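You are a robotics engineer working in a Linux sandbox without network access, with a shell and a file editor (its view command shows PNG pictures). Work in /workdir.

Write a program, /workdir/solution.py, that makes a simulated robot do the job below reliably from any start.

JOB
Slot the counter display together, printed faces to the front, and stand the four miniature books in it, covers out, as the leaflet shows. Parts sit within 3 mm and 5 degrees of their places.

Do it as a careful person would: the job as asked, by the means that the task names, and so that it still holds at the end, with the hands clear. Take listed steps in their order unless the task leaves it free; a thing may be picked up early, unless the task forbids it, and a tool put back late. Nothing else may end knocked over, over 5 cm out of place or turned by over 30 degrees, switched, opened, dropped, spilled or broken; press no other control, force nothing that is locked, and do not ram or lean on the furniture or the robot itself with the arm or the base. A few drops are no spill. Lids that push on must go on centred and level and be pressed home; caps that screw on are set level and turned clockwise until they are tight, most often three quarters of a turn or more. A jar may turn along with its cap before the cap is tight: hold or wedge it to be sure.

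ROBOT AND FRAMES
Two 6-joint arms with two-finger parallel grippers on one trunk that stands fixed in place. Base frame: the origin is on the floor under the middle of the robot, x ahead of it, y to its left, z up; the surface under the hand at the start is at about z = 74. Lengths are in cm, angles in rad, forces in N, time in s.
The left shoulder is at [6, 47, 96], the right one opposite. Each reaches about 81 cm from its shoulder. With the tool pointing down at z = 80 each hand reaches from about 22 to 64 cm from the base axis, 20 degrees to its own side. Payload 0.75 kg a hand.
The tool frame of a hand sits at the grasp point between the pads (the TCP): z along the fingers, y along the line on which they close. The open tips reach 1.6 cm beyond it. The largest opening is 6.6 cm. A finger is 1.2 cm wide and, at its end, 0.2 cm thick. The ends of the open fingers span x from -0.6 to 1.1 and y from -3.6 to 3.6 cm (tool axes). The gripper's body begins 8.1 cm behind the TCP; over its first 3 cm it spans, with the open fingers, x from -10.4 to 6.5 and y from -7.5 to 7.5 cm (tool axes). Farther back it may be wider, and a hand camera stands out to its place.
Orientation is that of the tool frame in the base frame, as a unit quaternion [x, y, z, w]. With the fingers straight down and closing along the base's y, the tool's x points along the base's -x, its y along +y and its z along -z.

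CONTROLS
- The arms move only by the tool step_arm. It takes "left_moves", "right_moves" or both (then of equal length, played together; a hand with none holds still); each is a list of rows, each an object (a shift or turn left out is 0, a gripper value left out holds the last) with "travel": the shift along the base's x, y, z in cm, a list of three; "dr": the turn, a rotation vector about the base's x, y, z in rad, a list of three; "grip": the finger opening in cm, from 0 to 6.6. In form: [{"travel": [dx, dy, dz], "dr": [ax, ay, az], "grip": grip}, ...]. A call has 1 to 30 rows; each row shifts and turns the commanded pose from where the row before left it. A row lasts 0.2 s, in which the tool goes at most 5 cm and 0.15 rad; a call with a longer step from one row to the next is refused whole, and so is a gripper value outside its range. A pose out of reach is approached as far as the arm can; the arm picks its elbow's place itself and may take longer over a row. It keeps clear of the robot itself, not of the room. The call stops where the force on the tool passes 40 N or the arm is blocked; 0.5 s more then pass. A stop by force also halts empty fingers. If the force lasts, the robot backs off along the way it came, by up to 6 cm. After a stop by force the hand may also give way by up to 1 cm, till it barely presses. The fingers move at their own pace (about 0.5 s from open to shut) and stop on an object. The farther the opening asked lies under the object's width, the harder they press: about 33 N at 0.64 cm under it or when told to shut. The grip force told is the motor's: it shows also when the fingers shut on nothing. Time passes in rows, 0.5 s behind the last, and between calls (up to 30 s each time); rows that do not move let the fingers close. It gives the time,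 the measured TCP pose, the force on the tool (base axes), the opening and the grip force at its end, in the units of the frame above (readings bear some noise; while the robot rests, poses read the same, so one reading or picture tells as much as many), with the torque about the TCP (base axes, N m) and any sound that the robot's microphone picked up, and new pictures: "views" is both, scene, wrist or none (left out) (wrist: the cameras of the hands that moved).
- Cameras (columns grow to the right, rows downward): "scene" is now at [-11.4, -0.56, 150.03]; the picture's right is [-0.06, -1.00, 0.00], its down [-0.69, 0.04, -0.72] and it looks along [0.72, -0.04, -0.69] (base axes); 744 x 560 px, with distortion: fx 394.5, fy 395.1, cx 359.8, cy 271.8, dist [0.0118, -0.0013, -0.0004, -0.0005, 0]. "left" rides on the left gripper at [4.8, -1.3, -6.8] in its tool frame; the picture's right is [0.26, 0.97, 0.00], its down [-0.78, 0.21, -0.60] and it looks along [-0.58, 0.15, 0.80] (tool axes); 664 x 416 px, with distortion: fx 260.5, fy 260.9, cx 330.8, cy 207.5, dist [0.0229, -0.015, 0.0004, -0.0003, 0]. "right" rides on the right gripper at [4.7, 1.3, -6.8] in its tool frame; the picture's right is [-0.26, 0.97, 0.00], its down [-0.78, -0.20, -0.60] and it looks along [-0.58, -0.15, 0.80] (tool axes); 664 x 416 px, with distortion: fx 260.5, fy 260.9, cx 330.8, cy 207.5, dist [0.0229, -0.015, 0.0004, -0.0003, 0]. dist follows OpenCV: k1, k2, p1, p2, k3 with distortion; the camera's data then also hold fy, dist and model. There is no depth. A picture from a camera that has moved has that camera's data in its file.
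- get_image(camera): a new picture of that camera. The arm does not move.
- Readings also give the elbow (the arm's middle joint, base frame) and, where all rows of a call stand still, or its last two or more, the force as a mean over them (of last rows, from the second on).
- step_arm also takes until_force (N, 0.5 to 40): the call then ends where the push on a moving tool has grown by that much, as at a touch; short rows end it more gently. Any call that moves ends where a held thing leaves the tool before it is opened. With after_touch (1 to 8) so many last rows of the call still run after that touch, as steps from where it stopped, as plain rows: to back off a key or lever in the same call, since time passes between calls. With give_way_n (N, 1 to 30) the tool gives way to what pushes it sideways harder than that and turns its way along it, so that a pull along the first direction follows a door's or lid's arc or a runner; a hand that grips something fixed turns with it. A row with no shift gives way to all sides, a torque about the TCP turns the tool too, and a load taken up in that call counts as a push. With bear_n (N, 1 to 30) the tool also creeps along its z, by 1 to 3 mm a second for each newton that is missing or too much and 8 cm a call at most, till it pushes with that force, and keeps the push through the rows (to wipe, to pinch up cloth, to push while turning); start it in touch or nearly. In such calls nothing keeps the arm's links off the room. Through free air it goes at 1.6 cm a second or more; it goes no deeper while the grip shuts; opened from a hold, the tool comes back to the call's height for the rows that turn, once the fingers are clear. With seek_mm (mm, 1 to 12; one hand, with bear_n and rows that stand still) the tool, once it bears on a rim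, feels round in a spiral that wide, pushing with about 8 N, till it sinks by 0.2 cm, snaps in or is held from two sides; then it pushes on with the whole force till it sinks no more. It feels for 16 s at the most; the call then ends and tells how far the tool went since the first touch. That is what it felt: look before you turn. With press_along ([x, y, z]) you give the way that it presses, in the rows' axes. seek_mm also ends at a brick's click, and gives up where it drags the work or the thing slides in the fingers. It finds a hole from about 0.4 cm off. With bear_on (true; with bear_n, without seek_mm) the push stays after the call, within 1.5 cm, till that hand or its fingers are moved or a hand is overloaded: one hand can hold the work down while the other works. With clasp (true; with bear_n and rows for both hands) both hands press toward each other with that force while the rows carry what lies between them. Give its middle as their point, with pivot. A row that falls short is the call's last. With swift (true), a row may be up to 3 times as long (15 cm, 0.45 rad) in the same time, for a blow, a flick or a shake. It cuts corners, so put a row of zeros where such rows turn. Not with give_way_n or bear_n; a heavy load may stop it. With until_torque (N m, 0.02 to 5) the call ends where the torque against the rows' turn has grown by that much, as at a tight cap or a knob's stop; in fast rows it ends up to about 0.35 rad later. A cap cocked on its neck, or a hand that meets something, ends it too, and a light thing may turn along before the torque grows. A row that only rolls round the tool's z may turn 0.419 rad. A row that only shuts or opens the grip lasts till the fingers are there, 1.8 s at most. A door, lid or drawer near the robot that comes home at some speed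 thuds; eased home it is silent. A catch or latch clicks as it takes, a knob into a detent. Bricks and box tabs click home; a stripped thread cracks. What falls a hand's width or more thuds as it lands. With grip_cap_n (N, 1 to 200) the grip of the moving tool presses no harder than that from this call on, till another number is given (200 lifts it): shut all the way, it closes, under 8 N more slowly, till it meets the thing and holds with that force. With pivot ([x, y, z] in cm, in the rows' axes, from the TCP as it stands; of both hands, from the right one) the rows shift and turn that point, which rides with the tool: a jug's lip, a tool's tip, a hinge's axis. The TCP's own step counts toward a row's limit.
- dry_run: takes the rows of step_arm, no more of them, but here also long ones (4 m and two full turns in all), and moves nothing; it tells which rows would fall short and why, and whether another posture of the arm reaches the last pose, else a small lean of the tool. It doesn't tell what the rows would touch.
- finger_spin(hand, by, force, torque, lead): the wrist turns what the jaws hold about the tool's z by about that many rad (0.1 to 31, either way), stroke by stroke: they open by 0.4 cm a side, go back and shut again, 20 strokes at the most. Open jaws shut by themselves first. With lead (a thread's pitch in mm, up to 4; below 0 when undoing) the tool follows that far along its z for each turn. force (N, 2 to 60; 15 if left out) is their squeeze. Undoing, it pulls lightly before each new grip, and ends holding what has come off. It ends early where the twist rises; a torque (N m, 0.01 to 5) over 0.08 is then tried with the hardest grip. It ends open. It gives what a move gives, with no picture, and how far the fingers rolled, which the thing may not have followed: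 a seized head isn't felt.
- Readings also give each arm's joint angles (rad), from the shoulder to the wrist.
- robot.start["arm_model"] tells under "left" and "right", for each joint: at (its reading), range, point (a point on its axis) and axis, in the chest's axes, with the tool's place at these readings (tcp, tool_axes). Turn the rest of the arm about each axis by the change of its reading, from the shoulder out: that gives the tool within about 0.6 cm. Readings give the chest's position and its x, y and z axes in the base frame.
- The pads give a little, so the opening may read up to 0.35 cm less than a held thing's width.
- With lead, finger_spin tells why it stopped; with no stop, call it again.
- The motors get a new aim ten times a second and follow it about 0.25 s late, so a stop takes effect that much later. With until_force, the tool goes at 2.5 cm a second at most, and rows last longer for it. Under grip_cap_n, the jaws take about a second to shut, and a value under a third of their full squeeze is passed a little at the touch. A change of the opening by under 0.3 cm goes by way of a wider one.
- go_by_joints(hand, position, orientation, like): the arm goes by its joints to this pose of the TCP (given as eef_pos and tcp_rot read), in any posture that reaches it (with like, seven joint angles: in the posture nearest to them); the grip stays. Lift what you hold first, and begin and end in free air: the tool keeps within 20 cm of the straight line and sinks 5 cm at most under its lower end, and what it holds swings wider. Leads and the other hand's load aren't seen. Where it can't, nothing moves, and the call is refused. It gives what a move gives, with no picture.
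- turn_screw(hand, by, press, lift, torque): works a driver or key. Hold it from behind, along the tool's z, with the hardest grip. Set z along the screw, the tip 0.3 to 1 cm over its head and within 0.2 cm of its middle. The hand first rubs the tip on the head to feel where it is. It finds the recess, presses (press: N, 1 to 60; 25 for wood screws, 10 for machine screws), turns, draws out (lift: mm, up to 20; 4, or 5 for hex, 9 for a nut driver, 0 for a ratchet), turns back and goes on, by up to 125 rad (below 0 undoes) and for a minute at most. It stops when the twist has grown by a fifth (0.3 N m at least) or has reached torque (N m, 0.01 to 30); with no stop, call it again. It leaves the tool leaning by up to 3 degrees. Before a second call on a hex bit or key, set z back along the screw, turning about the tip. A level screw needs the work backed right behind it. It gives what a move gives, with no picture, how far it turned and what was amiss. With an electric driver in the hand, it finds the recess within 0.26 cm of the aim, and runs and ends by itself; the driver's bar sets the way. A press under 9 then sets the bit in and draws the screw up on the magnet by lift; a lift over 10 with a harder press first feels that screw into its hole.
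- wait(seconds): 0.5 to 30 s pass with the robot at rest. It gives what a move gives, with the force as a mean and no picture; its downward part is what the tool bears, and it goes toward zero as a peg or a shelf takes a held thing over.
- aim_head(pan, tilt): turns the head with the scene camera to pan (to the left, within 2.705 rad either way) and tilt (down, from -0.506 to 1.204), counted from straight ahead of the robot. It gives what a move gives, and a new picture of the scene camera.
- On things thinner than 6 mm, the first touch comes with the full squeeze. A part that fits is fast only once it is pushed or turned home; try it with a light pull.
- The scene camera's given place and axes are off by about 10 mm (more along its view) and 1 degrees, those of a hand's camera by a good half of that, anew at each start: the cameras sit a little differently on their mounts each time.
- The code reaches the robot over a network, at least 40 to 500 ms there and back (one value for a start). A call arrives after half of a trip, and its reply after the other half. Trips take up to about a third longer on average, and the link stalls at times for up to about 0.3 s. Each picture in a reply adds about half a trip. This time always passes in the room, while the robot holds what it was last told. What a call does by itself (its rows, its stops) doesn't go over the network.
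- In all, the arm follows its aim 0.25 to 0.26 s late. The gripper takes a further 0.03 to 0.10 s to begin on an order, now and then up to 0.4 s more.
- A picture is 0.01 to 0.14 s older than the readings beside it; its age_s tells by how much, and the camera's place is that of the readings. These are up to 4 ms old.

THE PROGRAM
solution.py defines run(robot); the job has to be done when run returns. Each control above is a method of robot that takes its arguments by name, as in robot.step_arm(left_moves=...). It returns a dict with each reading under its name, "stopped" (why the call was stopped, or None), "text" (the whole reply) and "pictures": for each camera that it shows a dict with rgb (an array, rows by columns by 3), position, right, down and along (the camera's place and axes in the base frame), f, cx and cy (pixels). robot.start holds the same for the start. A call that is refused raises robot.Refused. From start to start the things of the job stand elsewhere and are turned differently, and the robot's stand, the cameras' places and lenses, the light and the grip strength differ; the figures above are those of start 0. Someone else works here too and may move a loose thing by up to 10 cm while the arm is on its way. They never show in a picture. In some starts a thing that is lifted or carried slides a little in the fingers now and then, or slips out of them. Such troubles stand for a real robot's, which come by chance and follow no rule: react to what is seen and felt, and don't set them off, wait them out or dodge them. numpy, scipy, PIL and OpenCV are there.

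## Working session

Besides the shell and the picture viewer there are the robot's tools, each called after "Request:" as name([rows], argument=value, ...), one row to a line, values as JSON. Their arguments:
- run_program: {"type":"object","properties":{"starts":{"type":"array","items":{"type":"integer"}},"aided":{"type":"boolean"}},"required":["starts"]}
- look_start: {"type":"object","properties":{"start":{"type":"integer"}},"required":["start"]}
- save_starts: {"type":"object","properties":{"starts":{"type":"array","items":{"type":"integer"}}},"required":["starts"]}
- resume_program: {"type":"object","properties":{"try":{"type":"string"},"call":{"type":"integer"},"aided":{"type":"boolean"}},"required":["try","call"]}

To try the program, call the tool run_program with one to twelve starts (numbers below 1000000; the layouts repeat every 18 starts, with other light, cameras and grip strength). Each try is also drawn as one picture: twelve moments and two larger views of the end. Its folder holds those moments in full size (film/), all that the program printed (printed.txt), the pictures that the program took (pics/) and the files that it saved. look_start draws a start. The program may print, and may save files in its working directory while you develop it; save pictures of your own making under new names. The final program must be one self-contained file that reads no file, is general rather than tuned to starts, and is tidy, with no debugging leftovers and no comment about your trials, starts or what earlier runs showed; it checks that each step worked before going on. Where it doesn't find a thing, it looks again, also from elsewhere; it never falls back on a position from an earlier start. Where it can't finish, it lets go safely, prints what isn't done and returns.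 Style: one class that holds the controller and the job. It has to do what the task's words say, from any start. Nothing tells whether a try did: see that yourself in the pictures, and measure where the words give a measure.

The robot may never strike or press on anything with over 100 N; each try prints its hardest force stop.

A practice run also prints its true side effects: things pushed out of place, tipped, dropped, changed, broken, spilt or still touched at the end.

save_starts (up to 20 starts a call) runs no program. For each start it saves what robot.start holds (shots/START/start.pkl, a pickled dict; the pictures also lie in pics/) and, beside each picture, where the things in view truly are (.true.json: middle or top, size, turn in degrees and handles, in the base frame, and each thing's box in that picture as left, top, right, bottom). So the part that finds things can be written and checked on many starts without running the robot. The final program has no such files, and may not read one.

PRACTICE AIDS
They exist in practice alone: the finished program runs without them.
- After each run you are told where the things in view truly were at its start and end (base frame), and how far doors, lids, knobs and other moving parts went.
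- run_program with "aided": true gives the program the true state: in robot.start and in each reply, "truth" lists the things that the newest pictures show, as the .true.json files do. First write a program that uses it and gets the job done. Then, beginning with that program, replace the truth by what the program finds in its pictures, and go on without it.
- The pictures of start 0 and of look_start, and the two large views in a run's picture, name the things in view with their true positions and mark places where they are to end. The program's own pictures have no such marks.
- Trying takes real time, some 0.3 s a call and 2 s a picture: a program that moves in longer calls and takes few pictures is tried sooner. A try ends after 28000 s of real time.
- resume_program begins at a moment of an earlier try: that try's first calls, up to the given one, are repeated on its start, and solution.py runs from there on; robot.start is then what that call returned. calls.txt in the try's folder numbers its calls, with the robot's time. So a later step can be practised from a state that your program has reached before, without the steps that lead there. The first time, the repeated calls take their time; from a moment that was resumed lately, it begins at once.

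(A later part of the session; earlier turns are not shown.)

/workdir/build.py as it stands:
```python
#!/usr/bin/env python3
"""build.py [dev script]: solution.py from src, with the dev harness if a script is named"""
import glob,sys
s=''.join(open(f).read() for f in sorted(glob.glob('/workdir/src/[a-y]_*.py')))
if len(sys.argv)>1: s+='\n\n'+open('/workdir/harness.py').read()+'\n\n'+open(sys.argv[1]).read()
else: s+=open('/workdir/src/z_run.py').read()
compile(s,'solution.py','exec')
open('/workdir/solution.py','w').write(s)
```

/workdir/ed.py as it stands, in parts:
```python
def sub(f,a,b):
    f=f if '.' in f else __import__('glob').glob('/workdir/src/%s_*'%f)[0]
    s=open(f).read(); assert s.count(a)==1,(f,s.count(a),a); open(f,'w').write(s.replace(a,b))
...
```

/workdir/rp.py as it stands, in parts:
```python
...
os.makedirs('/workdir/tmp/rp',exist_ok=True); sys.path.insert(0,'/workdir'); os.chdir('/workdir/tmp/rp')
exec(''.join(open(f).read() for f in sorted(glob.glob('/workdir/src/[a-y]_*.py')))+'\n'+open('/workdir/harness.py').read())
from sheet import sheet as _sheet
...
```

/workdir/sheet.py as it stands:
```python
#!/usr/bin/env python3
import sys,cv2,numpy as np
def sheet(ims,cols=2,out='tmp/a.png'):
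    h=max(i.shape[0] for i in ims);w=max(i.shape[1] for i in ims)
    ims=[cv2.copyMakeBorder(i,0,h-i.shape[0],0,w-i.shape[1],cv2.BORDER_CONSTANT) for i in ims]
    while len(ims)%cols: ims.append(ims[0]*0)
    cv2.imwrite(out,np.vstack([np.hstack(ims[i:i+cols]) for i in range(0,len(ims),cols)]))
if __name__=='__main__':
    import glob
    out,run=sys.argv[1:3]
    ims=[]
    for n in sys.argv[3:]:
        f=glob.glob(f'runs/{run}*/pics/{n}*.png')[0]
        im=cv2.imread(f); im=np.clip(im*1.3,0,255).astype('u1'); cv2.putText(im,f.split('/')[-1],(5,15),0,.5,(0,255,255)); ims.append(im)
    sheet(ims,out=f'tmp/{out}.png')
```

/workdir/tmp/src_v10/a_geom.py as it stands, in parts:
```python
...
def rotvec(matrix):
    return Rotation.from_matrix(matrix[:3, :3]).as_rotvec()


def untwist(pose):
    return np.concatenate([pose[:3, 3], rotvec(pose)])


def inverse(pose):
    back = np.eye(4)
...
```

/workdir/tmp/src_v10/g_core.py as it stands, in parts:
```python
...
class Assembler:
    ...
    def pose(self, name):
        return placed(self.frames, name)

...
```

```bash
cd /workdir; cat src/i_take.py src/k_books.py src/l_job.py src/z_run.py
```

```text
    # ------------------------------------------------------------ taking and letting go

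    def hand_room(self, hand, poses, gap, boxes):
        """How far the arm is from its limits, and the hand from the boxes, at poses of the tool."""
        (angles, room), boxes = self.angles_for(hand, poses), boxes + BODY
        return room, np.minimum.reduce([clearance(poses, HAND_SKIN, boxes) - 0.3, clearance(poses, finger_skin(gap), boxes),
                                        forearm_room(hand.arm, angles, boxes) - 0.5])

    def strain(self, hand, places, grip, gap, boxes, entries=()):
        """For places of a part, what it costs to come to this grip on it and to lift it.  Over 100 rules it out.

        entries are poses that the part passes, in its place's axes."""
        poses = np.vstack([places @ grip, places @ grip @ shift(z=-APPROACH), LIFT @ places @ grip,
                           *(places @ entry @ grip for entry in entries)])
        room, clear = (values.reshape(-1, len(places)).min(0) for values in self.hand_room(hand, poses, gap, boxes))
        return np.dot([1, 3, 4], np.maximum([3 - room, 1.5 - room, 0.8 - clear], 0)) + 100 * ((room < 0.3) | (clear < 0.1))

    def staleness(self, name, grip):
        """After a trouble, grasps that are not yet tried come first."""
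        return 1.5 * self.grasps_used[name, grip.tobytes()] * bool(self.setbacks)

    def choose(self, hand, name, goal, entries=()):
        """The best grasp for taking a part and setting it down at the goal.

        The step's ends are alike, so its own axes may be turned round."""
        boxes = self.boxes(self.things(name))
        best, halves = Record(cost=np.inf), (0, 180) if name == "step" and self.frames[name].parent is None else (0,)
        for (cost, *grips), half in product(grasps(name, self.shapes[name]), halves):
            cost += self.staleness(name, grips[0])
            for place, passes, grip, gap in zip((self.pose(name) @ turn(z=half), goal), ((), entries), grips, OPENINGS[name]):
                if cost < best.cost:
                    cost += self.strain(hand, place[None], grip, gap, boxes, passes)[0]
            if cost < best.cost:
                best = Record(cost=cost, taking=grips[0], carrying=grips[1], half=half)
        self.frames[name].pose = self.frames[name].pose @ turn(z=best.half)
        return best

    def expect(self, name, *cameras):
        before = self.pose(name)
        if not self.inspect(name, *cameras) or abs(difference(self.pose(name), before)[5]) > 25 * DEG:
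            raise RuntimeError(f"the {name} is not where it was")
        if self.gone:
            raise RuntimeError(f"the {min(self.gone)} is no longer in its place")

    def reach(self, hand, name, grasp, gap, depth, slack):
        """Brings the open fingers to a grasp on a thing, looking on the way.

        depth is how far before the grasp the fingertips pass the thing's outside."""
        def tool(back):
            return self.pose(name) @ grasp @ shift(z=-back)

        self.travel(hand, tool(APPROACH), gap)
        self.expect(name, hand.name, "scene")
        near = min(depth + 0.6, APPROACH - RUN_UP)
        self.stroke(hand, tool(near + RUN_UP), tool(near))
        self.expect(name, hand.name, "scene")
        if np.any(self.miss(hand, tool(near), [(0, 0, TIP)], tool(0)) > slack):
            self.settle(hand, tool(near + RUN_UP), tool(near), slack)
        self.stroke(hand, tool(near + RUN_UP), tool(0), free=False)

    def span(self, name, grip):
        """How wide a part is between the fingers, and how far they open for it."""
        width = 0.3 if name in CARDS else np.abs(grip[:3, 1]) @ (self.shapes[name].high - self.shapes[name].low)
        return width, min(OPENINGS[name][0], width + 2.2)

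    def holding(self, hand):
        """Whether the shut fingers stand as far apart as they do on the part that they took."""
        return max(0.4 * hand.width, hand.width - 0.5) < hand.gap < hand.width + 0.3

    def take(self, hand, name, grasp):
        """Grasps a part and lifts it out of its place."""
        if grasp.cost > 100:
            raise RuntimeError(f"there is no way to grasp the {name}")
        self.grasps_used[name, grasp.taking.tobytes()] += 1
        hand.width, gap = self.span(name, grasp.taking)
        tool, top = self.pose(name) @ grasp.taking, carry(self.pose(name), self.shapes[name].rim)[:, 2].max()
        depth = min((top - carry(tool, [0, 0, TIP])[2]) / -tool[2, 2], 3.3)
        self.reach(hand, name, grasp.taking, gap, depth, (0.25, 0.15, 0.3))
        self.set_gap(hand, 0.0)
        if not self.holding(hand):
            self.let_go(hand, gap)
            raise RuntimeError(f"the fingers missed the {name}")
        rise = shift(*self.pose(name)[:3, 2] * 2.5) if name in CARDS else shift(z=2.5)
        hand.held = name
        self.frames[hand.hold].pose = shift(z=TIP - 0.3)
        self.frames[name].parent = hand.hold
        self.frames[name].pose = inverse(grasp.carrying @ self.frames[hand.hold].pose)
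        self.slide(hand, rise @ self.pose(hand.name), 0.6, free=False)

    def tool_for(self, hand, pose):
        """The pose of the tool that puts the held part at this pose."""
        return pose @ inverse(self.pose(hand.held)) @ self.pose(hand.name)

    def let_go(self, hand, gap, parent=None):
        """Opens the fingers and draws them back."""
        self.send(hand, [hand.aim, self.slack_aim(hand)])
        if hand.held:
            attach(self.frames, hand.held, parent)
        hand.held = hand.errand = None
        self.set_gap(hand, gap)
        self.slide(hand, self.pose(hand.name) @ shift(z=-APPROACH), 1.0, free=False)

    def put(self, hand, goal):
        """Sets the held part down at a free place."""
        name, hand.errand = hand.held, goal
        self.travel(hand, self.tool_for(hand, shift(z=3) @ goal))
        if not self.inspect(name, hand.name, "scene") and not self.holding(hand):
            raise RuntimeError(f"the {name} has slipped out of the fingers")
        for height in (1, -0.15):
            self.stroke(hand, self.tool_for(hand, shift(z=2.5) @ goal), self.tool_for(hand, shift(z=height) @ goal), free=height > 0)
        self.let_go(hand, min(OPEN, hand.width + 2.2))
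        self.come_to_rest(name, goal)

    def come_to_rest(self, name, place):
        """Notes that a part rests as it would at this place, but for a level shift and turn."""
        middle = shift(z=self.shapes[name].high[2] / 2)
        six = difference(self.frames[name].pose @ middle, place @ middle) * [1, 1, 0, 0, 0, 1]
        self.frames[name].pose = displaced(place @ middle, six) @ inverse(middle)

    def free_places(self, name, ways):
        """Places on level ground where a part could rest in these ways, the nearest first."""
        shape, here = self.shapes[name], self.pose(name)[:3, 3]
        spots = here + corners(np.arange(-20, 21, 2), np.arange(-20, 21, 2), [0])
        spots[:, 2] = self.ground(spots)
        spots = spots[(spots[:, 0] > max(30, self.front + shape.high[0] + 1.5)) & (spots[:, 0] < 56) & (spots[:, 2] < TABLE_Z + 1)]
        poses = np.vstack([shift(*spot) @ ways for spot in spots[np.argsort(np.hypot(*(spots - here)[:, :2].T))]])
        base = (poses[:, :3, :3] @ corners(*zip(shape.low, shape.high)).T + poses[:, :3, 3:]).transpose(0, 2, 1)
        poses = poses[np.ptp(self.ground(base.reshape(-1, 3)).reshape(-1, 8), axis=1) == 0]
        return poses[clearance(shift(z=1.3) @ poses, shape.rim, self.boxes(self.things(name)), 0) > 1.2]

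    def set_aside(self, hand):
        """Stands the held part at the nearest free place where the hand has room."""
        yaws = yaw_of(self.pose(hand.held)) + np.array([0, -30, 30, -60, 60])
        for goal in self.free_places(hand.held, stances(self.shapes[hand.held], yaws)):
            poses = self.tool_for(hand, np.array([goal, shift(z=3) @ goal]))
            if np.min(self.hand_room(hand, np.vstack([poses, poses @ shift(z=-APPROACH)]), OPEN, self.boxes(self.things()))) > 1.5:
                return self.put(hand, goal)
        raise RuntimeError(f"there is no free place for the {hand.held}")

    # ------------------------------------------------------------ the plinth

    def plinth_room(self, poses, *but):
        boxes = self.boxes(self.things(*self.group("plinth"), *but))
        return clearance(poses, self.shapes["plinth"].rim, boxes, 0)

    def work_place(self):
        """Where the plinth is best worked on: well on the table and in reach, between the holders, and facing the left arm."""
        between = np.mean([self.pose(name)[1, 3] for name in HOLDERS])
        spots = corners(max(36, self.front + SUPPORT) + np.arange(3), between + np.arange(-8, 8.1, 0.5), [TABLE_Z])
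        poses = np.array([shift(*spot) @ turn(z=WORK_YAW) for spot in spots])
        reach = np.linalg.norm((spots - self.hands["right"].arm.points[1])[:, :2], axis=1)
        merit = (4 * np.minimum(self.plinth_room(poses, "step"), 2.2) - 0.7 * np.maximum(reach - 57, 0)
                 - np.abs(spots[:, :2] - [max(36, self.front + SUPPORT + 2), -6]) @ [0.4, 0.3])
        return poses[np.argmax(merit)]

    def footing(self, poses):
        """For poses of the plinth, how far the second nearest of its corners lies inside the table's edge."""
        return np.sort(poses[:, 0, :3] @ corners([-8.5, 8.5], [-5.8, 5.8], [0]).T, axis=1)[:, 1] + poses[:, 0, 3] - self.front

    def plinth_path(self, goal):
        """The roomiest of a few ways to push the plinth over the table to the goal."""
        start = self.pose("plinth")
        x, y, yaw = *start[:2, 3], yaw_of(start)
        ways = [[(goal[0, 3] + short, goal[1, 3], yaw)] for short in (0, 1.5, 3)]
        ways += [[(x, goal[1, 3], yaw), *way] for way in ways] + [[], [(x, goal[1, 3], yaw_of(goal))]]
        paths = []
        for stops in ways:
            poses = [start] + [shift(a, b, TABLE_Z) @ turn(z=angle) for a, b, angle in stops] + [goal]
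            path = np.vstack([line(a, b, 1.0) for a, b in zip(poses, poses[1:])])
            lack = np.maximum([2 - self.plinth_room(path, "step"), 1.5 - self.footing(path)], 0)
            paths.append(((lack ** 2).sum() + 0.02 * len(path), path))
        return min(paths, key=lambda entry: entry[0])[1]

    def shelve_step(self):
        """Takes the step out of the plinth's way, to a free place on the cross panels' holder."""
        hand = self.hands["right"]
        self.take(hand, "step", self.choose(hand, "step", self.pose("cross holder") @ SHELF))
        self.put(hand, self.pose("cross holder") @ SHELF)

    def drag(self, path):
        """Pinches an end of the plinth, one fingertip in its slot, and takes it along the path as far as the arm can.

        An end that hangs over the table's edge is raised, lest it catch there."""
        start, boxes, gap = self.pose("plinth"), self.boxes(self.things("plinth")), 2.9
        best = (0, None)
        for hand, end, along, tilt, across in product(self.hands.values(), (1, -1), (0, -4, 4), (0, -20, 20), (90, -90)):
            grasp = pinch((end * (7.6 + gap / 2), along, 1.5), tilt, 0, across=across)
            poses = np.array([start, *path]) @ grasp
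            angles, room = self.angles_for(hand, poses)
            able = ((np.minimum(room, self.angles_for(hand, poses @ shift(z=-APPROACH))[1]) > 1.5)
                    & (np.abs(np.diff(angles, axis=0, prepend=angles[:1])).max(1) < 1))
            key = hand.name, end, along
            cost = abs(along) / 2 + abs(tilt) / 4 + 1.2 * self.grasps_used[key]
            if np.append(able, False).argmin() - cost + 10 > best[0]:
                for back in (0, APPROACH):
                    able &= self.hand_room(hand, poses @ shift(z=-back), gap, boxes)[1] > 0.8
                count = np.append(able, False).argmin() - 1
                merit = count - cost + 10 * (count == len(path))
                if count > 0 and merit > best[0]:
                    best = merit, (hand, grasp, count, key)
        if best[1] is None:
            raise RuntimeError("the plinth cannot be reached")
        hand, grasp, count, key = best[1]
        self.grasps_used[key] += 1
        self.reach(hand, "plinth", grasp, gap, 0.5, (0.4, 0.09, 0.25))
        for radius in (0.2, 0.35):
            if self.miss(hand, self.pose("plinth") @ grasp, [(0, 0, TIP)], start)[2] > 0.3:
                self.wiggle(hand, (0, 0, TIP), radius, 0.1)
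        self.set_gap(hand, 0.0)
        if 1.9 < hand.gap < 2.6 and np.abs(difference(self.pose("plinth"), start)[:3]).max() < 1.5:
            poses = np.array([self.pose("plinth"), *path[:count]]) @ inverse(self.pose("plinth")) @ self.pose(hand.name)
            poses[:, 2, 3] += 0.1 + 0.3 * (self.footing(start[None])[0] < 1 and poses[0, 0, 3] < start[0, 3])
            self.play(hand, self.path_for(hand, poses), free=False)
            self.frames["plinth"].pose = path[count - 1]
        self.let_go(hand, 2.7)
        self.expect("plinth", hand.name, "scene")

    def set_plinth(self):
        """Brings the plinth to where both hands reach all of it."""
        goal = self.work_place()
        for attempt in range(7):
            off, leave = difference(goal, self.pose("plinth")), attempt + 4 * self.setbacks
            if np.hypot(*off[:2]) < 1.3 + 0.1 * leave and abs(off[5]) < (5.5 + 0.5 * leave) * DEG:
                return
            path = self.plinth_path(goal)
            shelved = np.linalg.norm(difference(self.pose("cross holder") @ SHELF, self.pose("step"))[:3]) < 1.5
            if not shelved and clearance(path, self.shapes["plinth"].rim, self.boxes(["step"]), 0).min() < 2.5:
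                self.shelve_step()
            else:
                self.drag(path)
        raise RuntimeError("the plinth does not come to its place")

    # ------------------------------------------------------------ the books

    def watch_side(self, name, pose):
        """Looks at that narrow side of a book which faces along the x axis of this pose."""
        hand = self.worker(name)
        self.watch(hand, carry(pose, corners([2.9], [0], [2, 4, 6, 8])), yaw_of(pose), 38 + 25 * abs(pose[2, 0]))
        if not self.inspect(name, hand.name, "scene"):
            raise RuntimeError(f"the {name} is not where it was")

    def check_facing(self, name):
        """Looks at a book's narrow sides till it is plain which of them is the spine, and at which end that has its title."""
        for side in (1, -1):
            if self.votes[name][0] < 0.5:
                self.watch_side(name, self.pose(name) @ turn(z=0 if self.pose(name)[1, 0] * side > 0 else 180))
        if self.votes[name][1] < 0.5 and self.pose(name)[2, 0] < 0.7:
            self.watch_side(name, self.pose(name) @ turn(z=180))

    def strains(self, name, places, grips):
        """A table of what it costs to hold a book by each of the grips at each of the places."""
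        hand, boxes = self.worker(name), self.boxes(self.things(name))
        table = np.full((len(grips), len(places)), 100.0)
        for row, grip in zip(table, grips):
            down = -(places @ grip)[:, 2, 2]
            able = (down > 0.4) & (self.angles_for(hand, places @ grip)[1] > 0.3)
            if able.any():
                row[able] = 3 * (1 - down[able]) + self.strain(hand, places[able], grip, self.span(name, grip)[1], boxes)
        return table

    def plan_turn(self, name):
        """The first of up to three moves that stand a book where it can be taken from the side of its cover."""
        shape, pose = self.shapes[name], self.pose(name)
        grips, usual = all_round(shape), [grip for _, grip, _ in grasps(name, shape)]
        taking = self.strains(name, pose[None], grips) + [[self.staleness(name, grip)] for grip in grips]
        goals = self.free_places(name, stances(shape, range(-10, 350, 30), RESTS[:1] if pose[2, 2] > 0.9 else RESTS))
        if taking.min() >= 100 or not len(goals):
            return Record(cost=np.inf)
        goals = goals[np.unique((np.linspace(0, 1, 900) ** 2 * (len(goals) - 1)).astype(int))]
        holding = self.strains(name, goals, grips) + 0.05 * np.linalg.norm(goals[:, :2, 3] - pose[:2, 3], axis=1)
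        onward = (self.strains(name, goals, usual) + self.strains(name, self.seat(name)[None], usual)).min(0) + 100 * (goals[:, 2, 2] < 0.9)
        for _ in range(2):
            onward = np.minimum(onward, 6 + (holding + (holding + onward).min(1, keepdims=True)).min(0))
        costs = taking + holding + onward
        grip, goal = np.unravel_index(costs.argmin(), costs.shape)
        return Record(cost=costs.min(), name=name, taking=grips[grip], carrying=grips[grip], goal=goals[goal])

    def turn_book(self, names):
        """Moves that one of these books which is soonest made ready to be taken."""
        plans = [plan for plan in map(self.plan_turn, names) if plan.cost < 100]
        if not plans:
            raise RuntimeError("none of the books can be reached")
        plan = min(plans, key=lambda plan: plan.cost)
        hand = self.worker(plan.name)
        self.take(hand, plan.name, plan)
        self.put(hand, plan.goal)
        self.expect(plan.name, hand.name, "scene")

    def next_book(self, names):
        """The book that is easiest to put in, the left ones first.  Where none can be as it stands or lies, one is turned."""
        for _ in range(7):
            for name in names:
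                self.check_facing(name)
            costs = [self.grasp_for(name).cost + 0.3 * SEATS[name][0, 3] + 1.1 - 3 * bool(self.frames[name].parent)
                     + 100 * (self.pose(name)[2, 2] < 0.9) for name in names]
            if min(costs) < 90:
                return names[np.argmin(costs)]
            self.turn_book([name for name in names if self.frames[name].parent is None])
        raise RuntimeError("none of the books can be reached")

    def review(self):
        """Looks at the books once more from above their covers, and takes those off the list that have moved."""
        hand, plinth = self.hands["left"], self.pose("plinth")
        tops = np.vstack([carry(self.seat(name), corners([-2.8, 2.8], [-1.1], [8.3])) for name in BOOKS])
        self.watch(hand, tops, yaw_of(plinth) - 90 + (0, -20, 20)[self.setbacks % 3], 50, 17)
        unseen = {name for name in BOOKS if not self.inspect(name, *HANDS)}
        self.gone = self.gone - set(BOOKS) | unseen
        if self.gone:
            raise RuntimeError(f"the {min(self.gone)} is not to be seen in its place")
        self.done = [name for name in self.done if name not in BOOKS or self.fault(name) < 0.25 or self.seated(name)]

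    # ------------------------------------------------------------ the job

    def assemble(self):
        """Goes on with the leaflet's steps from where they stand."""
        for hand in self.hands.values():
            if hand.errand is not None:
                self.put(hand, hand.errand)
        if not self.done and not self.hands["left"].held:
            self.set_plinth()
        while True:
            waiting = [name for name in ORDER if name not in self.done]
            if not waiting:
                self.review()
                if len(self.done) == len(ORDER):
                    return
            elif seated := [name for name in waiting if self.seated(name)]:
                self.tick_off(seated[0])
            else:
                self.fit_in(self.hands["left"].held or self.next_book(waiting) if waiting[0] in BOOKS else waiting[0])

    def back_out(self):
        """Takes the hands, with what they still hold, out of the work."""
        self.note(self.robot.wait(seconds=1))
        for hand in self.hands.values():
            if hand.held and not self.holding(hand):
                self.let_go(hand, OPENINGS[hand.held][1], "plinth" if hand.held in CARDS and self.entering(hand.held) else None)
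            elif hand.held and self.entering(hand.held):
                rise = GATES[hand.held][0] + 2 - self.offsets(hand.held)[:, 2].min()
                self.slide(hand, shift(z=rise) @ self.pose(hand.name), 0.6, free=False)
            elif self.room_along(hand, hand.angles, self.boxes(self.things()))[0] < min(0.3 + 0.4 * self.setbacks, 1.9):
                self.slide(hand, shift(z=3) @ self.pose(hand.name) @ shift(z=0 if hand.held else -2), 0.6, free=False)

    def withdraw(self):
        """Sets down whatever is still held, and takes the hands clear."""
        with suppress(RuntimeError, self.robot.Refused):
            self.back_out()
        for hand in self.hands.values():
            with suppress(RuntimeError, self.robot.Refused):
                if hand.held:
                    self.set_aside(hand)
                self.park(hand)

    def work(self):
        """Does the whole job, goes on after troubles, and says how it ended."""
        surveyed = False
        for _ in range(25):
            try:
                if not surveyed:
                    self.survey()
                    surveyed, self.setbacks = True, 0
                else:
                    self.back_out()
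                    self.take_stock()
                self.assemble()
                break
            except (RuntimeError, self.robot.Refused) as trouble:
                print("Trouble:", trouble)
                self.setbacks += 1
                if self.setbacks > 6:
                    break
        self.withdraw()
        missing = [name for name in ORDER if name not in self.done or name in self.gone]
        print("Not in place: " + ", ".join(missing) if missing else "The display is assembled and the books are in it.")


def run(robot):
    Assembler(robot).work()
```

```bash
cd /workdir; cat src/j_fit.py; cat harness.py d5.py
```

```text
    # ------------------------------------------------------------ fitting the parts in

    def seat(self, name):
        return self.pose("plinth") @ SEATS[name]

    def worker(self, name):
        return self.hands["left" if name in SIDES + BOOKS else "right"]

    def stand_by(self, hand, name, grasp):
        """Takes the other hand to where it sees a part go into its seat."""
        seat, entry = self.seat(name), GATES[name][0]
        tools = [shift(z=rise) @ seat @ grasp @ shift(z=-back) for rise, back in ((0, 0), (entry + 2, 0), (0, APPROACH))]
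        wide = min(self.shapes[name].high[0], 7.5)
        points = carry(seat, corners(np.linspace(-wide, wide, 5), [0], np.linspace(entry * 0.4, entry + 3, 3)))
        azimuth = yaw_of(self.pose("plinth")) - (90 if hand.name == "right" else 0) + (0, -25, 25)[self.setbacks % 3]
        self.watch(self.other(hand), points, azimuth, busy=self.angles_for(hand, np.array(tools))[0])

    def foot(self, hand):
        """The two ends of the held part's foot, in the tool's axes."""
        wide = min(self.shapes[hand.held].high[0], 7.5)
        return carry(inverse(self.pose(hand.name)) @ self.pose(hand.held), [(-wide, 0, 0), (wide, 0, 0)])

    def offsets(self, name):
        """How far the two ends of a part's foot are from their places, in the seat's axes."""
        wide = min(self.shapes[name].high[0], 7.5)
        ends = np.array([(-wide, 0, 0), (wide, 0, 0)])
        return carry(inverse(self.seat(name)) @ self.pose(name), ends) - ends

    def berth(self, name, height):
        """The pose at this height over its seat in which a part is in line with those that stand there.

        The middle panel keeps a little to the front till it has passed the step's edge."""
        seat = self.seat(name)
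        if name == "header":
            back = inverse(seat) @ self.pose("back")
            return seat @ shift(-back[0, 3]) @ back @ shift(z=15 + height)
        if name not in CROSSES + ("step",):
            return seat @ shift(z=height)
        crossing = (SEATS[name][1, 3], 0, min(height, GATES[name][0]) + 1.4)
        left, right = (carry(inverse(seat) @ self.pose(side), crossing) for side in SIDES)
        middle = (left + right)[:2] / 2 - [0, 0.12 * (name == "middle" and height > 5)]
        return seat @ shift(*middle, height) @ turn(z=np.arctan2(*(right - left)[1::-1]) / DEG)

    def over(self, hand, height):
        return self.tool_for(hand, self.berth(hand.held, height))

    def height(self, name):
        """How high over its seat the higher end of a part's foot is."""
        return self.offsets(name)[:, 2].max()

    def astray(self, hand):
        """How far the held part's foot is out of line, along and across."""
        level = self.offsets(hand.held)[:, 2].mean()
        return self.miss(hand, self.over(hand, level), self.foot(hand), self.seat(hand.held))[:2]

    def line_up(self, hand, start, height):
        """Brings the held part into line at this height, as both hands' cameras see it."""
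        name = hand.held
        slack = np.array(SLACKS[name])
        for _ in range(3):
            self.settle(hand, self.over(hand, start), self.over(hand, height), [*slack, 0.3], self.foot(hand), self.seat(name))
            self.expect(name, *HANDS)
            if np.all(self.astray(hand) < slack + 0.1) and np.ptp(self.offsets(name)[:, 2]) < 0.3:
                return

    def push(self, hand, start, end, aside=(0, 0)):
        """Lowers the held part in one stroke, and works it down where it catches on an edge."""
        name, middle = hand.held, self.foot(hand).mean(0)
        aim = shift(*self.seat(name)[:2, :2] @ aside)
        self.stroke(hand, aim @ self.over(hand, start), aim @ self.over(hand, end), middle, free=False)
        for radius in (0.25, 0.35):
            if self.height(name) > end + 0.25 and np.all(self.astray(hand) < 0.42):
                self.wiggle(hand, middle, radius, 0.2)
        self.expect(name, *HANDS)

    def thread(self, hand):
        """Takes the held part through each of the narrow places over its seat."""
        name, ceiling = hand.held, np.inf
        for gate in GATES[name]:
            for attempt in range(7):
                start = min(gate + 0.45 + RUN_UP, max(ceiling, gate + 1.2))
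                if self.height(name) < gate - 0.3:
                    break
                if attempt == 6:
                    raise RuntimeError(f"the {name} does not go in")
                if attempt or gate == GATES[name][0]:
                    self.line_up(hand, start, gate + 0.45)
                else:
                    start = self.height(name)
                self.push(hand, start, gate - 0.6)
            ceiling = gate - 0.4

    def sidle(self, hand):
        """Takes the step in between the sides, which may lean.

        It goes in askew, so that one back corner comes first and eases its side outward."""
        middle = (inverse(self.seat("step")) @ self.berth("step", 10))[0, 3]
        way = (-1 if middle > 0 else 1) * (-1) ** self.setbacks

        def tool(aside, height, yaw):
            return self.tool_for(hand, self.seat("step") @ shift(middle + way * aside, 0, height) @ turn(z=way * yaw) @ shift(y=-2))

        self.settle(hand, tool(-0.5, 14.6, 6), tool(-0.5, 13, 6), 0.22, self.foot(hand), self.seat("step"))
        self.expect("step", *HANDS)
        for stops in ([(-0.5, 10.9, 6)], [(0.4, 10.9, 6), (0.4, 8.7, 6)], [(-middle * way, 7.8, 0)]):
            for stop in stops:
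                self.slide(hand, tool(*stop), 0.35, free=False)
            self.expect("step", *HANDS)
            if self.height("step") > stops[-1][1] + 0.85:
                raise RuntimeError("the step does not go in")

    def entering(self, name):
        """Whether a part is over its seat and between the others."""
        offsets = self.offsets(name)
        return np.abs(offsets[:, :2]).max() < 3.5 and offsets[:, 2].min() < GATES[name][0] + 1

    def porch(self, name):
        """Where a part waits before it goes in, in its seat's axes."""
        return shift(0, -2 * (name not in CARDS), GATES[name][0] + 2)

    def grasp_for(self, name):
        entries = [self.porch(name) @ turn(z=yaw) for yaw in ((-7, 7) if name == "step" else (0,))]
        return self.choose(self.worker(name), name, self.seat(name) @ shift(z=DROPS.get(name, 0)), entries)

    def cramped(self, hand):
        """Whether the held part has slid so far in the fingers that the hand has no room at its seat."""
        tool = self.over(hand, DROPS.get(hand.held, 0))
        return np.min(self.hand_room(hand, tool[None], OPENINGS[hand.held][1], self.boxes(self.things()))) < -0.15

    def fetch(self, name):
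        """Takes a part and holds it over its seat."""
        hand = self.worker(name)
        if hand.held and name not in CARDS and self.cramped(hand):
            self.set_aside(hand)
        if not hand.held:
            grasp = self.grasp_for(name)
            self.stand_by(hand, name, grasp.carrying)
            self.take(hand, name, grasp)
        if not self.entering(name):
            self.travel(hand, self.tool_for(hand, self.seat(name) @ self.porch(name)))
        self.stand_by(hand, name, inverse(self.pose(name)) @ self.pose(hand.name))
        self.expect(name, *HANDS)
        if name not in CARDS and self.cramped(hand):
            raise RuntimeError(f"the {name} has slid in the fingers")
        return hand

    def centre(self, hand, start, weights):
        """Sets the held part down from this height, and again while it lands beside its place, along or across."""
        name, aside = hand.held, np.zeros(2)
        for attempt in range(5):
            self.push(hand, start, -0.1, aside)
            off = self.offsets(name).mean(0)[:2] * np.sign(weights)
            if np.linalg.norm(off * weights) < 0.11 + 0.015 * attempt:
                return
            aside -= 0.6 * off

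    def lower(self, hand):
        """Takes the held part from its last narrow place down to its seat.  A cross panel may slide the last of the way by itself."""
        name = hand.held
        if name == "header":
            self.centre(hand, 1.4, (1, 0))
        elif name in CARDS:
            self.push(hand, self.height(name), DROPS.get(name, -0.1))
        else:
            if self.height(name) > 3:
                self.slide(hand, self.over(hand, 2), 0.6, free=False)
            self.line_up(hand, 2, 0.5)
            self.centre(hand, 2, (0.6, 1.2) if name == "step" else (1, 1))
        if self.height(name) > (min(GATES[name][-1] - 0.6, 3) if name in CROSSES else 0.4):
            raise RuntimeError(f"the {name} does not go home")

    def fault(self, name):
        """How far (cm) a part that has been let go is from its place; 5 degrees count as 0.3."""
        if self.frames[name].parent != "plinth":
            return np.inf
        offsets = self.offsets(name)
        if name in CARDS:
            return max(0.8 * self.height(name), abs(offsets[:, 0].mean()) * (name == "header"))
        if name == "step":
            return np.abs(offsets * [0.8, 1.2, 0.8]).max()
        return max(np.linalg.norm(offsets.mean(0)), 0.06 * abs(wrap(yaw_of(self.pose(name)) - yaw_of(self.seat(name)))))

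    def seated(self, name):
        """Whether a part is in its place.  After each try, less is asked of it."""
        return self.fault(name) < min((0.195 if name in SIDES + CROSSES else 0.13) + 0.035 * self.tries[name], 0.3)

    def fit_in(self, name):
        """Puts a part in its place, and looks whether it stays there."""
        if self.tries[name] >= 5:
            raise RuntimeError(f"the {name} does not stay in its place")
        hand = self.fetch(name)
        if name != "step":
            self.thread(hand)
        elif self.height(name) > 7:
            self.sidle(hand)
        self.lower(hand)
        self.let_go(hand, OPENINGS[name][1], "plinth")
        self.tries[name] += 1
        if name not in CARDS:
            self.come_to_rest(name, SEATS[name])
        elif self.height(name) > 0.6:
            self.likeliest(self.look(*HANDS), [name, "plinth", *self.done], [], [SEATS[name], self.frames[name].pose], 1.0)
        self.expect(name, *HANDS)
        self.setbacks = 0

    def tick_off(self, name):
        """Counts a part as done.  One that stands in slots can do no more than lean."""
        self.done.append(name)
        if name in SIDES + CROSSES:
            self.frames[name].pose = SEATS[name] @ turn(x=rotvec(inverse(SEATS[name]) @ self.frames[name].pose)[0] / DEG)
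import sys, pickle, glob, time, copy, os, traceback
np.set_printoptions(precision=2, suppress=True, linewidth=200)
NAMES={'display plinth':'plinth','front lip':'lip','middle panel':'middle','back panel':'back','card step':'step','header sign':'header','side panel holder':'side holder','cross panel holder':'cross holder'}
REC=open('rec.pkl','wb')
def pack(r):
    r=dict(r); r['pictures']={c:dict(p,rgb=cv2.imencode('.png',p['rgb'])[1]) for c,p in (r.get('pictures') or {}).items()}
    return r
class Tap:
    def __init__(s,robot): s.r=robot; s.start=robot.start; s.Refused=robot.Refused; s.n=0; s.last=robot.start; s.truth=[]; pickle.dump(('start',{},pack(robot.start)),REC)
    def __getattr__(s,k):
        f=getattr(s.r,k)
        def g(**kw):
            r=f(**kw); s.n+=1
            if 'left_joint angles' in r: s.last=r
            else: s.pic=r
            pickle.dump((k,kw,pack(r)),REC); REC.flush()
            if r.get('truth'): s.truth=r['truth']
            return r
        return g
LOG=open('log.txt','w'); _print=print
def log(*a):
    _print(*a,file=LOG); LOG.flush()
class Dev(Assembler):
    def __init__(s,robot):
        s.shots=0
        tap=Tap(robot)
        if robot.start['time']>0:
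            ang=np.array(robot.start['left_joint angles']+robot.start['right_joint angles'])
            near=[f for f in glob.glob('/workdir/runs/*/ck_*.pkl') if abs(float(f.split('_')[-1][:-4])/robot.start['time']-1)<.05]
            f=min(near,key=lambda f:np.abs(pickle.load(open(f,'rb'))['_ang']-ang).max()); d=pickle.load(open(f,'rb'))
            print('resumed',f)
            s.__dict__.update(d); s.robot=tap; tap.n=d['_n']; s.shapes=make_shapes()
            for k,p in s.frames.items():
                if p.shape: p.shape=s.shapes[k]
            s.note(robot.start)
        else: super().__init__(tap)
    def say(s,*a): log('[%d %.0fs]'%(s.robot.n,s.robot.last['time']),*a)
    def lite(s): return {k:frame(p.pose.copy(),p.parent,bool(p.shape)) for k,p in s.frames.items()}
    def checkpoint(s,tag):
        d={k:v for k,v in s.__dict__.items() if k not in('robot','shapes')}
        d['frames']=s.lite(); d['_n']=s.robot.n; d['_ang']=s.robot.last['left_joint angles']+s.robot.last['right_joint angles']
        pickle.dump(d,open('ck_%03d_%s_%.1f.pkl'%(s.robot.n,tag.replace(' ','-'),s.robot.last['time']),'wb'))
        s.say('== checkpoint',tag)
    def truth_of(s,name):
        c=[t for t in s.robot.truth if NAMES.get(t['name'],t['name'].split()[0])==name or (name in SIDES and t['name']=='side panel')]
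        if not c: return None
        mid=s.pose(name)@shift(z=s.shapes[name].high[2]/2)
        return min(c,key=lambda t:np.linalg.norm(t['centre']-mid[:3,3]))
    def error(s,name,ref=None):
        t=s.truth_of(name)
        if not t: return '-'
        mid=s.pose(name)@shift(z=s.shapes[name].high[2]/2)
        e=mid[:3,3]-t['centre']; a=wrap(yaw_of(mid)-t['yaw']-(90 if name in SIDES+BOOKS else 0))
        return '%s %.1f'%(e,a)
    def look(s,*c):
        views=super().look(*c)
        for v in views: v.call=s.robot.n
        return views
    def refit(s,views,names,*a,**k):
        before=s.lite(); t=time.time()
        r=super().refit(views,names,*a,**k)
        s.shots+=1
        s.say('  fit#%d'%s.shots,'+'.join(v.camera.split()[0] for v in views),' '.join('%s %d/%.2f'%(n,r.count[n],r.share[n]) for i,n in enumerate(names) if i==0 or r.count[n]>=25 and r.share[n]<.5),
              'moved',untwist(inverse(placed(before,names[0]))@s.pose(names[0]))*[1,1,1,1/DEG,1/DEG,1/DEG],'err',s.error(names[0]),'%.1fs'%(time.time()-t))
        V=[]
        for v in views:
            d={k:x for k,x in v.__dict__.items() if k not in('colours','maps','rgb','hidden')}
            d['png']=cv2.imencode('.png',v.rgb.astype('u1'))[1]; d['hid']=cv2.imencode('.png',v.hidden)[1]; V.append(d)
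        pickle.dump(dict(views=V,before=before,after=s.lite(),names=names,args=(a,k),truth=s.robot.truth),open('fit_%03d.pkl'%s.shots,'wb'))
        return r
    def stock(s):
        for n in s.things(): s.say('   ',n,s.pose(n)[:3,3],round(yaw_of(s.pose(n))),'err',s.error(n),s.votes.get(n,''))
    def stroke(s,hand,start,end,point=(0,0,TIP),free=True):
        super().stroke(hand,start,end,point,free)
        ax=s.seat(hand.held) if hand.held else end
        d=(carry(s.pose(hand.name),point)-carry(end,point))@ax[:3,:3]
        s.say('   stroke' if free else '   THRUST',hand.name[0],'miss',d,'rot',(rotvec(s.pose(hand.name)[:3,:3]@end[:3,:3].T)@ax[:3,:3]/DEG).round(1))
    def set_gap(s,hand,gap):
        super().set_gap(hand,gap); s.say('  gap',hand.name,gap,'->',hand.gap)
    def take(s,hand,name,g):
        s.say('TAKE',name,'cost %.1f tilt %.0f'%(g.cost,np.arccos(-(s.pose(name)@g.taking)[2,2])/DEG),'across %.1f'%s.span(name,g.taking)[0],'up',s.pose(name)[2,:3]); super().take(hand,name,g)
    def drag(s,path):
        s.say('DRAG',s.pose('plinth')[:2,3],round(yaw_of(s.pose('plinth'))),'to',path[-1][:2,3]); super().drag(path)
    def true_offset(s,name):
        t,p=s.truth_of(name),s.truth_of('plinth')
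        if not t or not p: return '-'
        P=shift(*p['centre'])@turn(z=p['yaw'])@shift(z=-1)
        c=carry(inverse(P@SEATS[name]),t['centre'])-[0,0,s.shapes[name].high[2]/2]
        return '%s yaw %.0f tilt %s'%(c,wrap(t['yaw']+(90 if name in SIDES+BOOKS else 0)-yaw_of(P@SEATS[name])),t['tilt'])
    def report(s,name,tag):
        o=inverse(s.seat(name))@s.pose(name); h=s.shapes[name].high[2]/2
        s.say(tag,name,'ends',*s.offsets(name),'lean %.1f'%(rotvec(o)/DEG)[0],'mid',carry(o,[0,0,h])-[0,0,h],'true',s.true_offset(name),'Fz',s.robot.last[s.worker(name).name+'_force'][2])
    def line_up(s,hand,*a):
        super().line_up(hand,*a); s.report(hand.held,' LINED')
    def slide(s,hand,pose,*a,**k):
        super().slide(hand,pose,*a,**k)
        if hand.held=="step" and s.entering("step"): s.say("   slid",*s.offsets("step"),"miss",difference(s.pose(hand.name),pose)*[1,1,1,57,57,57])
    def reckon_aim(s,hand,lag):
        a=hand.aim.copy(); super().reckon_aim(hand,lag)
        if np.abs(a-hand.aim).max()>.002: s.say("   reckon",hand.name,((hand.aim-a)*1000).round())
    def wiggle(s,hand,*a):
        super().wiggle(hand,*a); s.say('   wiggle',a[1],*(s.offsets(hand.held) if hand.held else ()))
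    def push(s,hand,start,end,*a):
        r=super().push(hand,start,end,*a); s.report(hand.held,' PUSHED to %.2f'%end); return r
    def survey(s):
        if s.robot.start['time']==0:
            super().survey(); s.stock()
    def set_plinth(s):
        super().set_plinth(); s.checkpoint('plinth')
    def take_stock(s):
        s.say('RECOVER'); super().take_stock(); s.stock()
    def check_facing(s,name):
        v=s.votes[name]; super().check_facing(name); (v==s.votes[name]).all() or s.say('  facing',name,v,s.votes[name],s.error(name),'up',s.pose(name)[2,:3])
    def put(s,hand,goal):
        s.say('PUT',hand.held,goal[:3,3],round(yaw_of(goal)),'up',goal[2,:3]); super().put(hand,goal)
    def fit_in(s,name):
        super().fit_in(name); s.report(name,'FREE fault %.2f'%s.fault(name)); s.checkpoint(name)
    def review(s):
        super().review()
        for n in BOOKS: s.report(n,'REVIEW fault %.2f'%s.fault(n))
    def withdraw(s):
        super().withdraw(); s.look('scene')
        for n in ORDER:
            if n in s.frames and s.frames[n].parent=='plinth': s.say('END',n,'fault %.2f'%s.fault(n),'true',s.true_offset(n))
def print(*a):
    log('!!',*a); _print(*a)
    if sys.exc_info()[0]: log('!! at',[f.name for f in traceback.extract_tb(sys.exc_info()[2]) if f.name!='g'][1:])
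def run(robot):
    try: Dev(robot).work()
    except Exception as e: log(traceback.format_exc()); _print(repr(e))
```

```bash
cd /workdir; python3 - <<'E'
from ed import *
sub('a','''def untwist(pose):
    return np.concatenate([pose[:3, 3], rotvec(pose)])


''','')
s=open('/workdir/harness.py').read()
s=s.replace("REC=open(","def untwist(pose): return np.concatenate([pose[:3, 3], rotvec(pose)])\nREC=open(",1)
open('/workdir/harness.py','w').write(s)
E
cat ed.py; head -20 rp.py; head -12 mock.py; awk 'length>120{print FILENAME": "FNR": "length}' src/*.py | wc -l; awk 'length>128{print FILENAME":"FNR": "$0}' src/*.py
```

```text
def sub(f,a,b):
    f=f if '.' in f else __import__('glob').glob('/workdir/src/%s_*'%f)[0]
    s=open(f).read(); assert s.count(a)==1,(f,s.count(a),a); open(f,'w').write(s.replace(a,b))
def between(f,a,b,new):
    f=f if '.' in f else __import__('glob').glob('/workdir/src/%s_*'%f)[0]
    s=open(f).read(); i=s.index(a); j=s.index(b,i) if b else len(s); open(f,'w').write(s[:i]+new+s[j:])
"""offline tools: replay of recorded replies, and viewing of saved fits"""
import glob,os,sys,pickle,json,time
os.makedirs('/workdir/tmp/rp',exist_ok=True); sys.path.insert(0,'/workdir'); os.chdir('/workdir/tmp/rp')
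exec(''.join(open(f).read() for f in sorted(glob.glob('/workdir/src/[a-y]_*.py')))+'\n'+open('/workdir/harness.py').read())
from sheet import sheet as _sheet
SH=make_shapes()
def sheet(ims,cols=2): _sheet(ims,cols,'/workdir/tmp/a.png')
def rundir(run): return glob.glob('/workdir/runs/%s'%(run if 'start' in run else run+'_*'))[0]
def records(run):
    f=open(rundir(run)+'/rec.pkl','rb');out=[]
    while True:
        try: k,kw,r=pickle.load(f)
        except EOFError: return out
        out.append((k,kw,r))
def unpack(r):
    return dict(r,pictures={c:dict(p,rgb=cv2.imdecode(p['rgb'],1)) for c,p in r['pictures'].items()})
class Replay:
    Refused=type('Refused',(Exception,),{})
    def __init__(s,run): s.rec=records(run); s.start=unpack(s.rec[0][2]); s.i=0
    def __getattr__(s,k):
"""kinematic dry run of the plan on the true layouts"""
exec(open('/workdir/rp.py').read().split("if __name__")[0])
def truth_frames(things):
    fr={}
    for t in things:
        n=t['name']
        if 'book' in n: k=n.split()[0]; yaw=t['yaw']+90
        elif n in NAMES and NAMES[n] in STANDS+('step',): k=NAMES[n]; yaw=t['yaw']
        else: continue
        fr[k]=frame(shift(*t['centre'])@turn(z=yaw)@shift(z=-t['size'][2]/2),None,SH[k])
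    for c,(h,p) in RACKS.items(): fr[c]=frame(p,h,SH[c])
    return fr
59
src/c_fit.py:25:     return {name: (part.shape, inverse(camera) @ placed(frames, name)) for name, part in frames.items() if part.shape and name not in but}
src/e_search.py:89:     """Poses of a shape, tilted about x and y and then turned, with its middle over the origin and its lowest corner on the ground."""
src/g_core.py:29:                 name=name, eye=name + " eye", hold=name + " hold", side=1 if name == "left" else -1, arm=arm, held=None, width=0.0, errand=None,
src/g_core.py:202:         return np.minimum.reduce([clearance(tools, points, boxes) for points in parts] + [forearm_room(hand.arm, angles, boxes)])
src/g_core.py:209:         moves = [[0, 0, up] + home * back for up, back in ((4, 0), (9, 0), (15, 0), (5, 4), (10, 5), (15, 7), (20, 12), (8, 12))]
src/g_core.py:345:         kept = cameras + [movers[name] for name in names if name in result.shown or name in STANDS] if names[0] in result.shown else []
src/g_core.py:362:         """Adds up what speaks for a thing's facing and for its being the right way up, and turns it over where more speaks against."""
src/g_core.py:389:         yaws = np.arange(-130, -49, 5) if name in HOLDERS else np.arange(0, 180 if len(group) == 1 and name not in BOOKS else 360, 12)
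src/g_core.py:393:         found = [entry for ways in kinds for entry in search(self.frames, views, group, ways, xs, ys, lambda spots: self.ground(spots, name))]
src/g_core.py:438:         poses[:, :3, :3] = Rotation.from_euler("ZYZ", ways[:, :3] + [azimuth + 180, elevation - 90, 0], degrees=True).as_matrix()
src/h_stock.py:70:                 if self.find(name, views, *area) and name in self.refit(views, self.group(name), self.things(*self.group(name))).shown:
src/i_take.py:111:             self.stroke(hand, self.tool_for(hand, shift(z=2.5) @ goal), self.tool_for(hand, shift(z=height) @ goal), free=height > 0)
src/i_take.py:126:         spots = spots[(spots[:, 0] > max(30, self.front + shape.high[0] + 1.5)) & (spots[:, 0] < 56) & (spots[:, 2] < TABLE_Z + 1)]
src/i_take.py:137:             if np.min(self.hand_room(hand, np.vstack([poses, poses @ shift(z=-APPROACH)]), OPEN, self.boxes(self.things()))) > 1.5:
src/j_fit.py:102:             return self.tool_for(hand, self.seat("step") @ shift(middle + way * aside, 0, height) @ turn(z=way * yaw) @ shift(y=-2))
src/j_fit.py:159:         """Takes the held part from its last narrow place down to its seat.  A cross panel may slide the last of the way by itself."""
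src/k_books.py:40:         onward = (self.strains(name, goals, usual) + self.strains(name, self.seat(name)[None], usual)).min(0) + 100 * (goals[:, 2, 2] < 0.9)
```

```bash
cd /workdir; awk 'length>120{print FILENAME":"FNR": "$0}' src/*.py | sed 's/^src\///' 
```

```text
a_geom.py:207:                               [((-10, -15, 0), (10, 15, BOARD)), ((-6, -13.7, 0), (6, -12.3, 2)), ((-6, -0.5, 0), (6, 13, 2))]),
b_vision.py:11:     """A picture with its lens data, and its colours in the terms of PAINTS.  Burnt-out highlights are taken for white."""
b_vision.py:154:     before, behind = np.split(cast(bodies.values(), camera, np.vstack([rays - beside, rays + beside]), view.front)[1], 2)
c_fit.py:25:     return {name: (part.shape, inverse(camera) @ placed(frames, name)) for name, part in frames.items() if part.shape and name not in but}
c_fit.py:131:         sights = [measure(frames, view, wanted, free, doubt, pitch * (1.5 if np.isscalar(stage) else 1)) for view in views]
d_arm.py:50:     rest = basis.T @ forward(arm, angles)[1][2][:, :3, :3].transpose(0, 2, 1) @ poses[:, :3, :3] @ arm.tool[:3, :3].T @ basis
e_search.py:12:     """For each pixel, what speaks for or against a face with this paint.  A book's glossy cover is paler where it faces up."""
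e_search.py:36:     """How well a picture shows a surface's colours, in this stance, at each of the spots.  No pixel counts under least."""
e_search.py:68:             depth = cast(bodies_before(frames, camera, group).values(), camera, points / np.maximum(points[:, 2:], 0.1))[0]
e_search.py:83:         if len(best) < 4 and all(np.linalg.norm(box[:, None] - other, axis=2).min(1).max() > 2 * pitch for *_, other in best):
e_search.py:89:     """Poses of a shape, tilted about x and y and then turned, with its middle over the origin and its lowest corner on the ground."""
e_search.py:116:         shown[shown] = cast(bodies_before(frames, camera).values(), camera, points / points[:, 2:])[0] > points[:, 2] - 0.1
f_plan.py:97:         ways = [(tilt / 30 + abs(x) / 3 + lean / 3, (x, 0, top - (2.2 if top > 10 and lean < 6 else 1.4)), tilt, lean, 0)
f_plan.py:98:                 for tilt in (0, 10, 20, 30, 45, 60) for x in (0, -3, 3, 6) for lean in ((0, 5, 10, 15) if top > 8 else (0,))]
g_core.py:29:                 name=name, eye=name + " eye", hold=name + " hold", side=1 if name == "left" else -1, arm=arm, held=None, width=0.0, errand=None,
g_core.py:30:                 aim=angles + friction(arm, angles)[0][0], sag=np.zeros(6), repeats=0, offsets=np.zeros(9), rest=np.zeros(6),
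g_core.py:57:         return displaced(forward(hand.arm, angles + hand.offsets[:6])[0], hand.rest + np.append(hand.offsets[6:], [0] * 3))
g_core.py:131:         self.play(hand, self.path_for(hand, [*poses[:-1], displaced(last, 0.7 * difference(pose, last)), pose]), gap, free)
g_core.py:149:             path[:, ~stuck] -= (path - plain) @ slopes.T @ live @ np.linalg.inv(live.T @ live + 60 * np.eye(live.shape[1]))
g_core.py:150:         back = np.linspace(hand.angles, path[0], 2 + int(np.linalg.norm(difference(start, self.pose(hand.name))[:3]) / 0.8))
g_core.py:202:         return np.minimum.reduce([clearance(tools, points, boxes) for points in parts] + [forearm_room(hand.arm, angles, boxes)])
g_core.py:209:         moves = [[0, 0, up] + home * back for up, back in ((4, 0), (9, 0), (15, 0), (5, 4), (10, 5), (15, 7), (20, 12), (8, 12))]
g_core.py:229:         nodes = np.vstack([self.stops(hand, ends[0]), self.stops(hand, goal), [0.3, -0.35, 1.5, 0, 1.5, ends[:, 5].mean()]])
g_core.py:279:                 hulls += [box_corners(box) for box in [(tool, *box) for box in HAND_BOXES] + limb_boxes(hand.arm, angles)]
g_core.py:325:         together = np.average([result.share[other] for other in group], weights=[result.count[other] + 1 for other in group])
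g_core.py:326:         return result.count[name] >= 10 and result.share[name] >= (0.6 * need if name in CARDS and together > 0.45 else need)
g_core.py:345:         kept = cameras + [movers[name] for name in names if name in result.shown or name in STANDS] if names[0] in result.shown else []
g_core.py:346:         votes = {name: np.array([(facing_vote(self.frames, view, name), title_vote(self.frames, view, name)) for view in views])
g_core.py:348:                  if kept and name in self.votes and self.frames[name].parent is None and not (name == "plinth" and self.done)}
g_core.py:362:         """Adds up what speaks for a thing's facing and for its being the right way up, and turns it over where more speaks against."""
g_core.py:383:         """Searches the views for a thing, and tells whether it is there.  After a trouble, a book may have fallen over."""
g_core.py:389:         yaws = np.arange(-130, -49, 5) if name in HOLDERS else np.arange(0, 180 if len(group) == 1 and name not in BOOKS else 360, 12)
g_core.py:393:         found = [entry for ways in kinds for entry in search(self.frames, views, group, ways, xs, ys, lambda spots: self.ground(spots, name))]
g_core.py:398:             taken = min(clearance(shift(z=0.5) @ pose, shape.rim, boxes), clearance(pose, shape.boxes.mean(1), books)) < 0
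g_core.py:438:         poses[:, :3, :3] = Rotation.from_euler("ZYZ", ways[:, :3] + [azimuth + 180, elevation - 90, 0], degrees=True).as_matrix()
g_core.py:440:         poses[:, :3, 3] -= np.einsum("nij,nj->ni", poses[:, :3, :3], eye[:3, 3] + np.outer(distance + ways[:, 3], sight))
g_core.py:449:             free = np.minimum(self.room_along(hand, angles[chosen], fixed) + 0.5, self.room_along(hand, angles[chosen], moving))
h_stock.py:51:         fit(self.frames, views[:1], names, {"scene": spread(1, 1, 1.5, 1, 1, 1), **{name: self.doubt(name) for name in names}})
h_stock.py:70:                 if self.find(name, views, *area) and name in self.refit(views, self.group(name), self.things(*self.group(name))).shown:
i_take.py:7:         return room, np.minimum.reduce([clearance(poses, HAND_SKIN, boxes) - 0.3, clearance(poses, finger_skin(gap), boxes),
i_take.py:17:         return np.dot([1, 3, 4], np.maximum([3 - room, 1.5 - room, 0.8 - clear], 0)) + 100 * ((room < 0.3) | (clear < 0.1))
i_take.py:31:             for place, passes, grip, gap in zip((self.pose(name) @ turn(z=half), goal), ((), entries), grips, OPENINGS[name]):
i_take.py:111:             self.stroke(hand, self.tool_for(hand, shift(z=2.5) @ goal), self.tool_for(hand, shift(z=height) @ goal), free=height > 0)
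i_take.py:126:         spots = spots[(spots[:, 0] > max(30, self.front + shape.high[0] + 1.5)) & (spots[:, 0] < 56) & (spots[:, 2] < TABLE_Z + 1)]
i_take.py:137:             if np.min(self.hand_room(hand, np.vstack([poses, poses @ shift(z=-APPROACH)]), OPEN, self.boxes(self.things()))) > 1.5:
i_take.py:148:         """Where the plinth is best worked on: well on the table and in reach, between the holders, and facing the left arm."""
i_take.py:159:         return np.sort(poses[:, 0, :3] @ corners([-8.5, 8.5], [-5.8, 5.8], [0]).T, axis=1)[:, 1] + poses[:, 0, 3] - self.front
i_take.py:187:         for hand, end, along, tilt, across in product(self.hands.values(), (1, -1), (0, -4, 4), (0, -20, 20), (90, -90)):
j_fit.py:13:         tools = [shift(z=rise) @ seat @ grasp @ shift(z=-back) for rise, back in ((0, 0), (entry + 2, 0), (0, APPROACH))]
j_fit.py:62:             self.settle(hand, self.over(hand, start), self.over(hand, height), [*slack, 0.3], self.foot(hand), self.seat(name))
j_fit.py:102:             return self.tool_for(hand, self.seat("step") @ shift(middle + way * aside, 0, height) @ turn(z=way * yaw) @ shift(y=-2))
j_fit.py:159:         """Takes the held part from its last narrow place down to its seat.  A cross panel may slide the last of the way by itself."""
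j_fit.py:203:             self.likeliest(self.look(*HANDS), [name, "plinth", *self.done], [], [SEATS[name], self.frames[name].pose], 1.0)
j_fit.py:211:             self.frames[name].pose = SEATS[name] @ turn(x=rotvec(inverse(SEATS[name]) @ self.frames[name].pose)[0] / DEG)
k_books.py:12:         """Looks at a book's narrow sides till it is plain which of them is the spine, and at which end that has its title."""
k_books.py:27:                 row[able] = 3 * (1 - down[able]) + self.strain(hand, places[able], grip, self.span(name, grip)[1], boxes)
k_books.py:40:         onward = (self.strains(name, goals, usual) + self.strains(name, self.seat(name)[None], usual)).min(0) + 100 * (goals[:, 2, 2] < 0.9)
k_books.py:59:         """The book that is easiest to put in, the left ones first.  Where none can be as it stands or lies, one is turned."""
l_job.py:27:                 self.let_go(hand, OPENINGS[hand.held][1], "plinth" if hand.held in CARDS and self.entering(hand.held) else None)
```

```bash
cd /workdir; ./build.py d5.py; cp -r src tmp/src_v11
```

```text
(no output)
```

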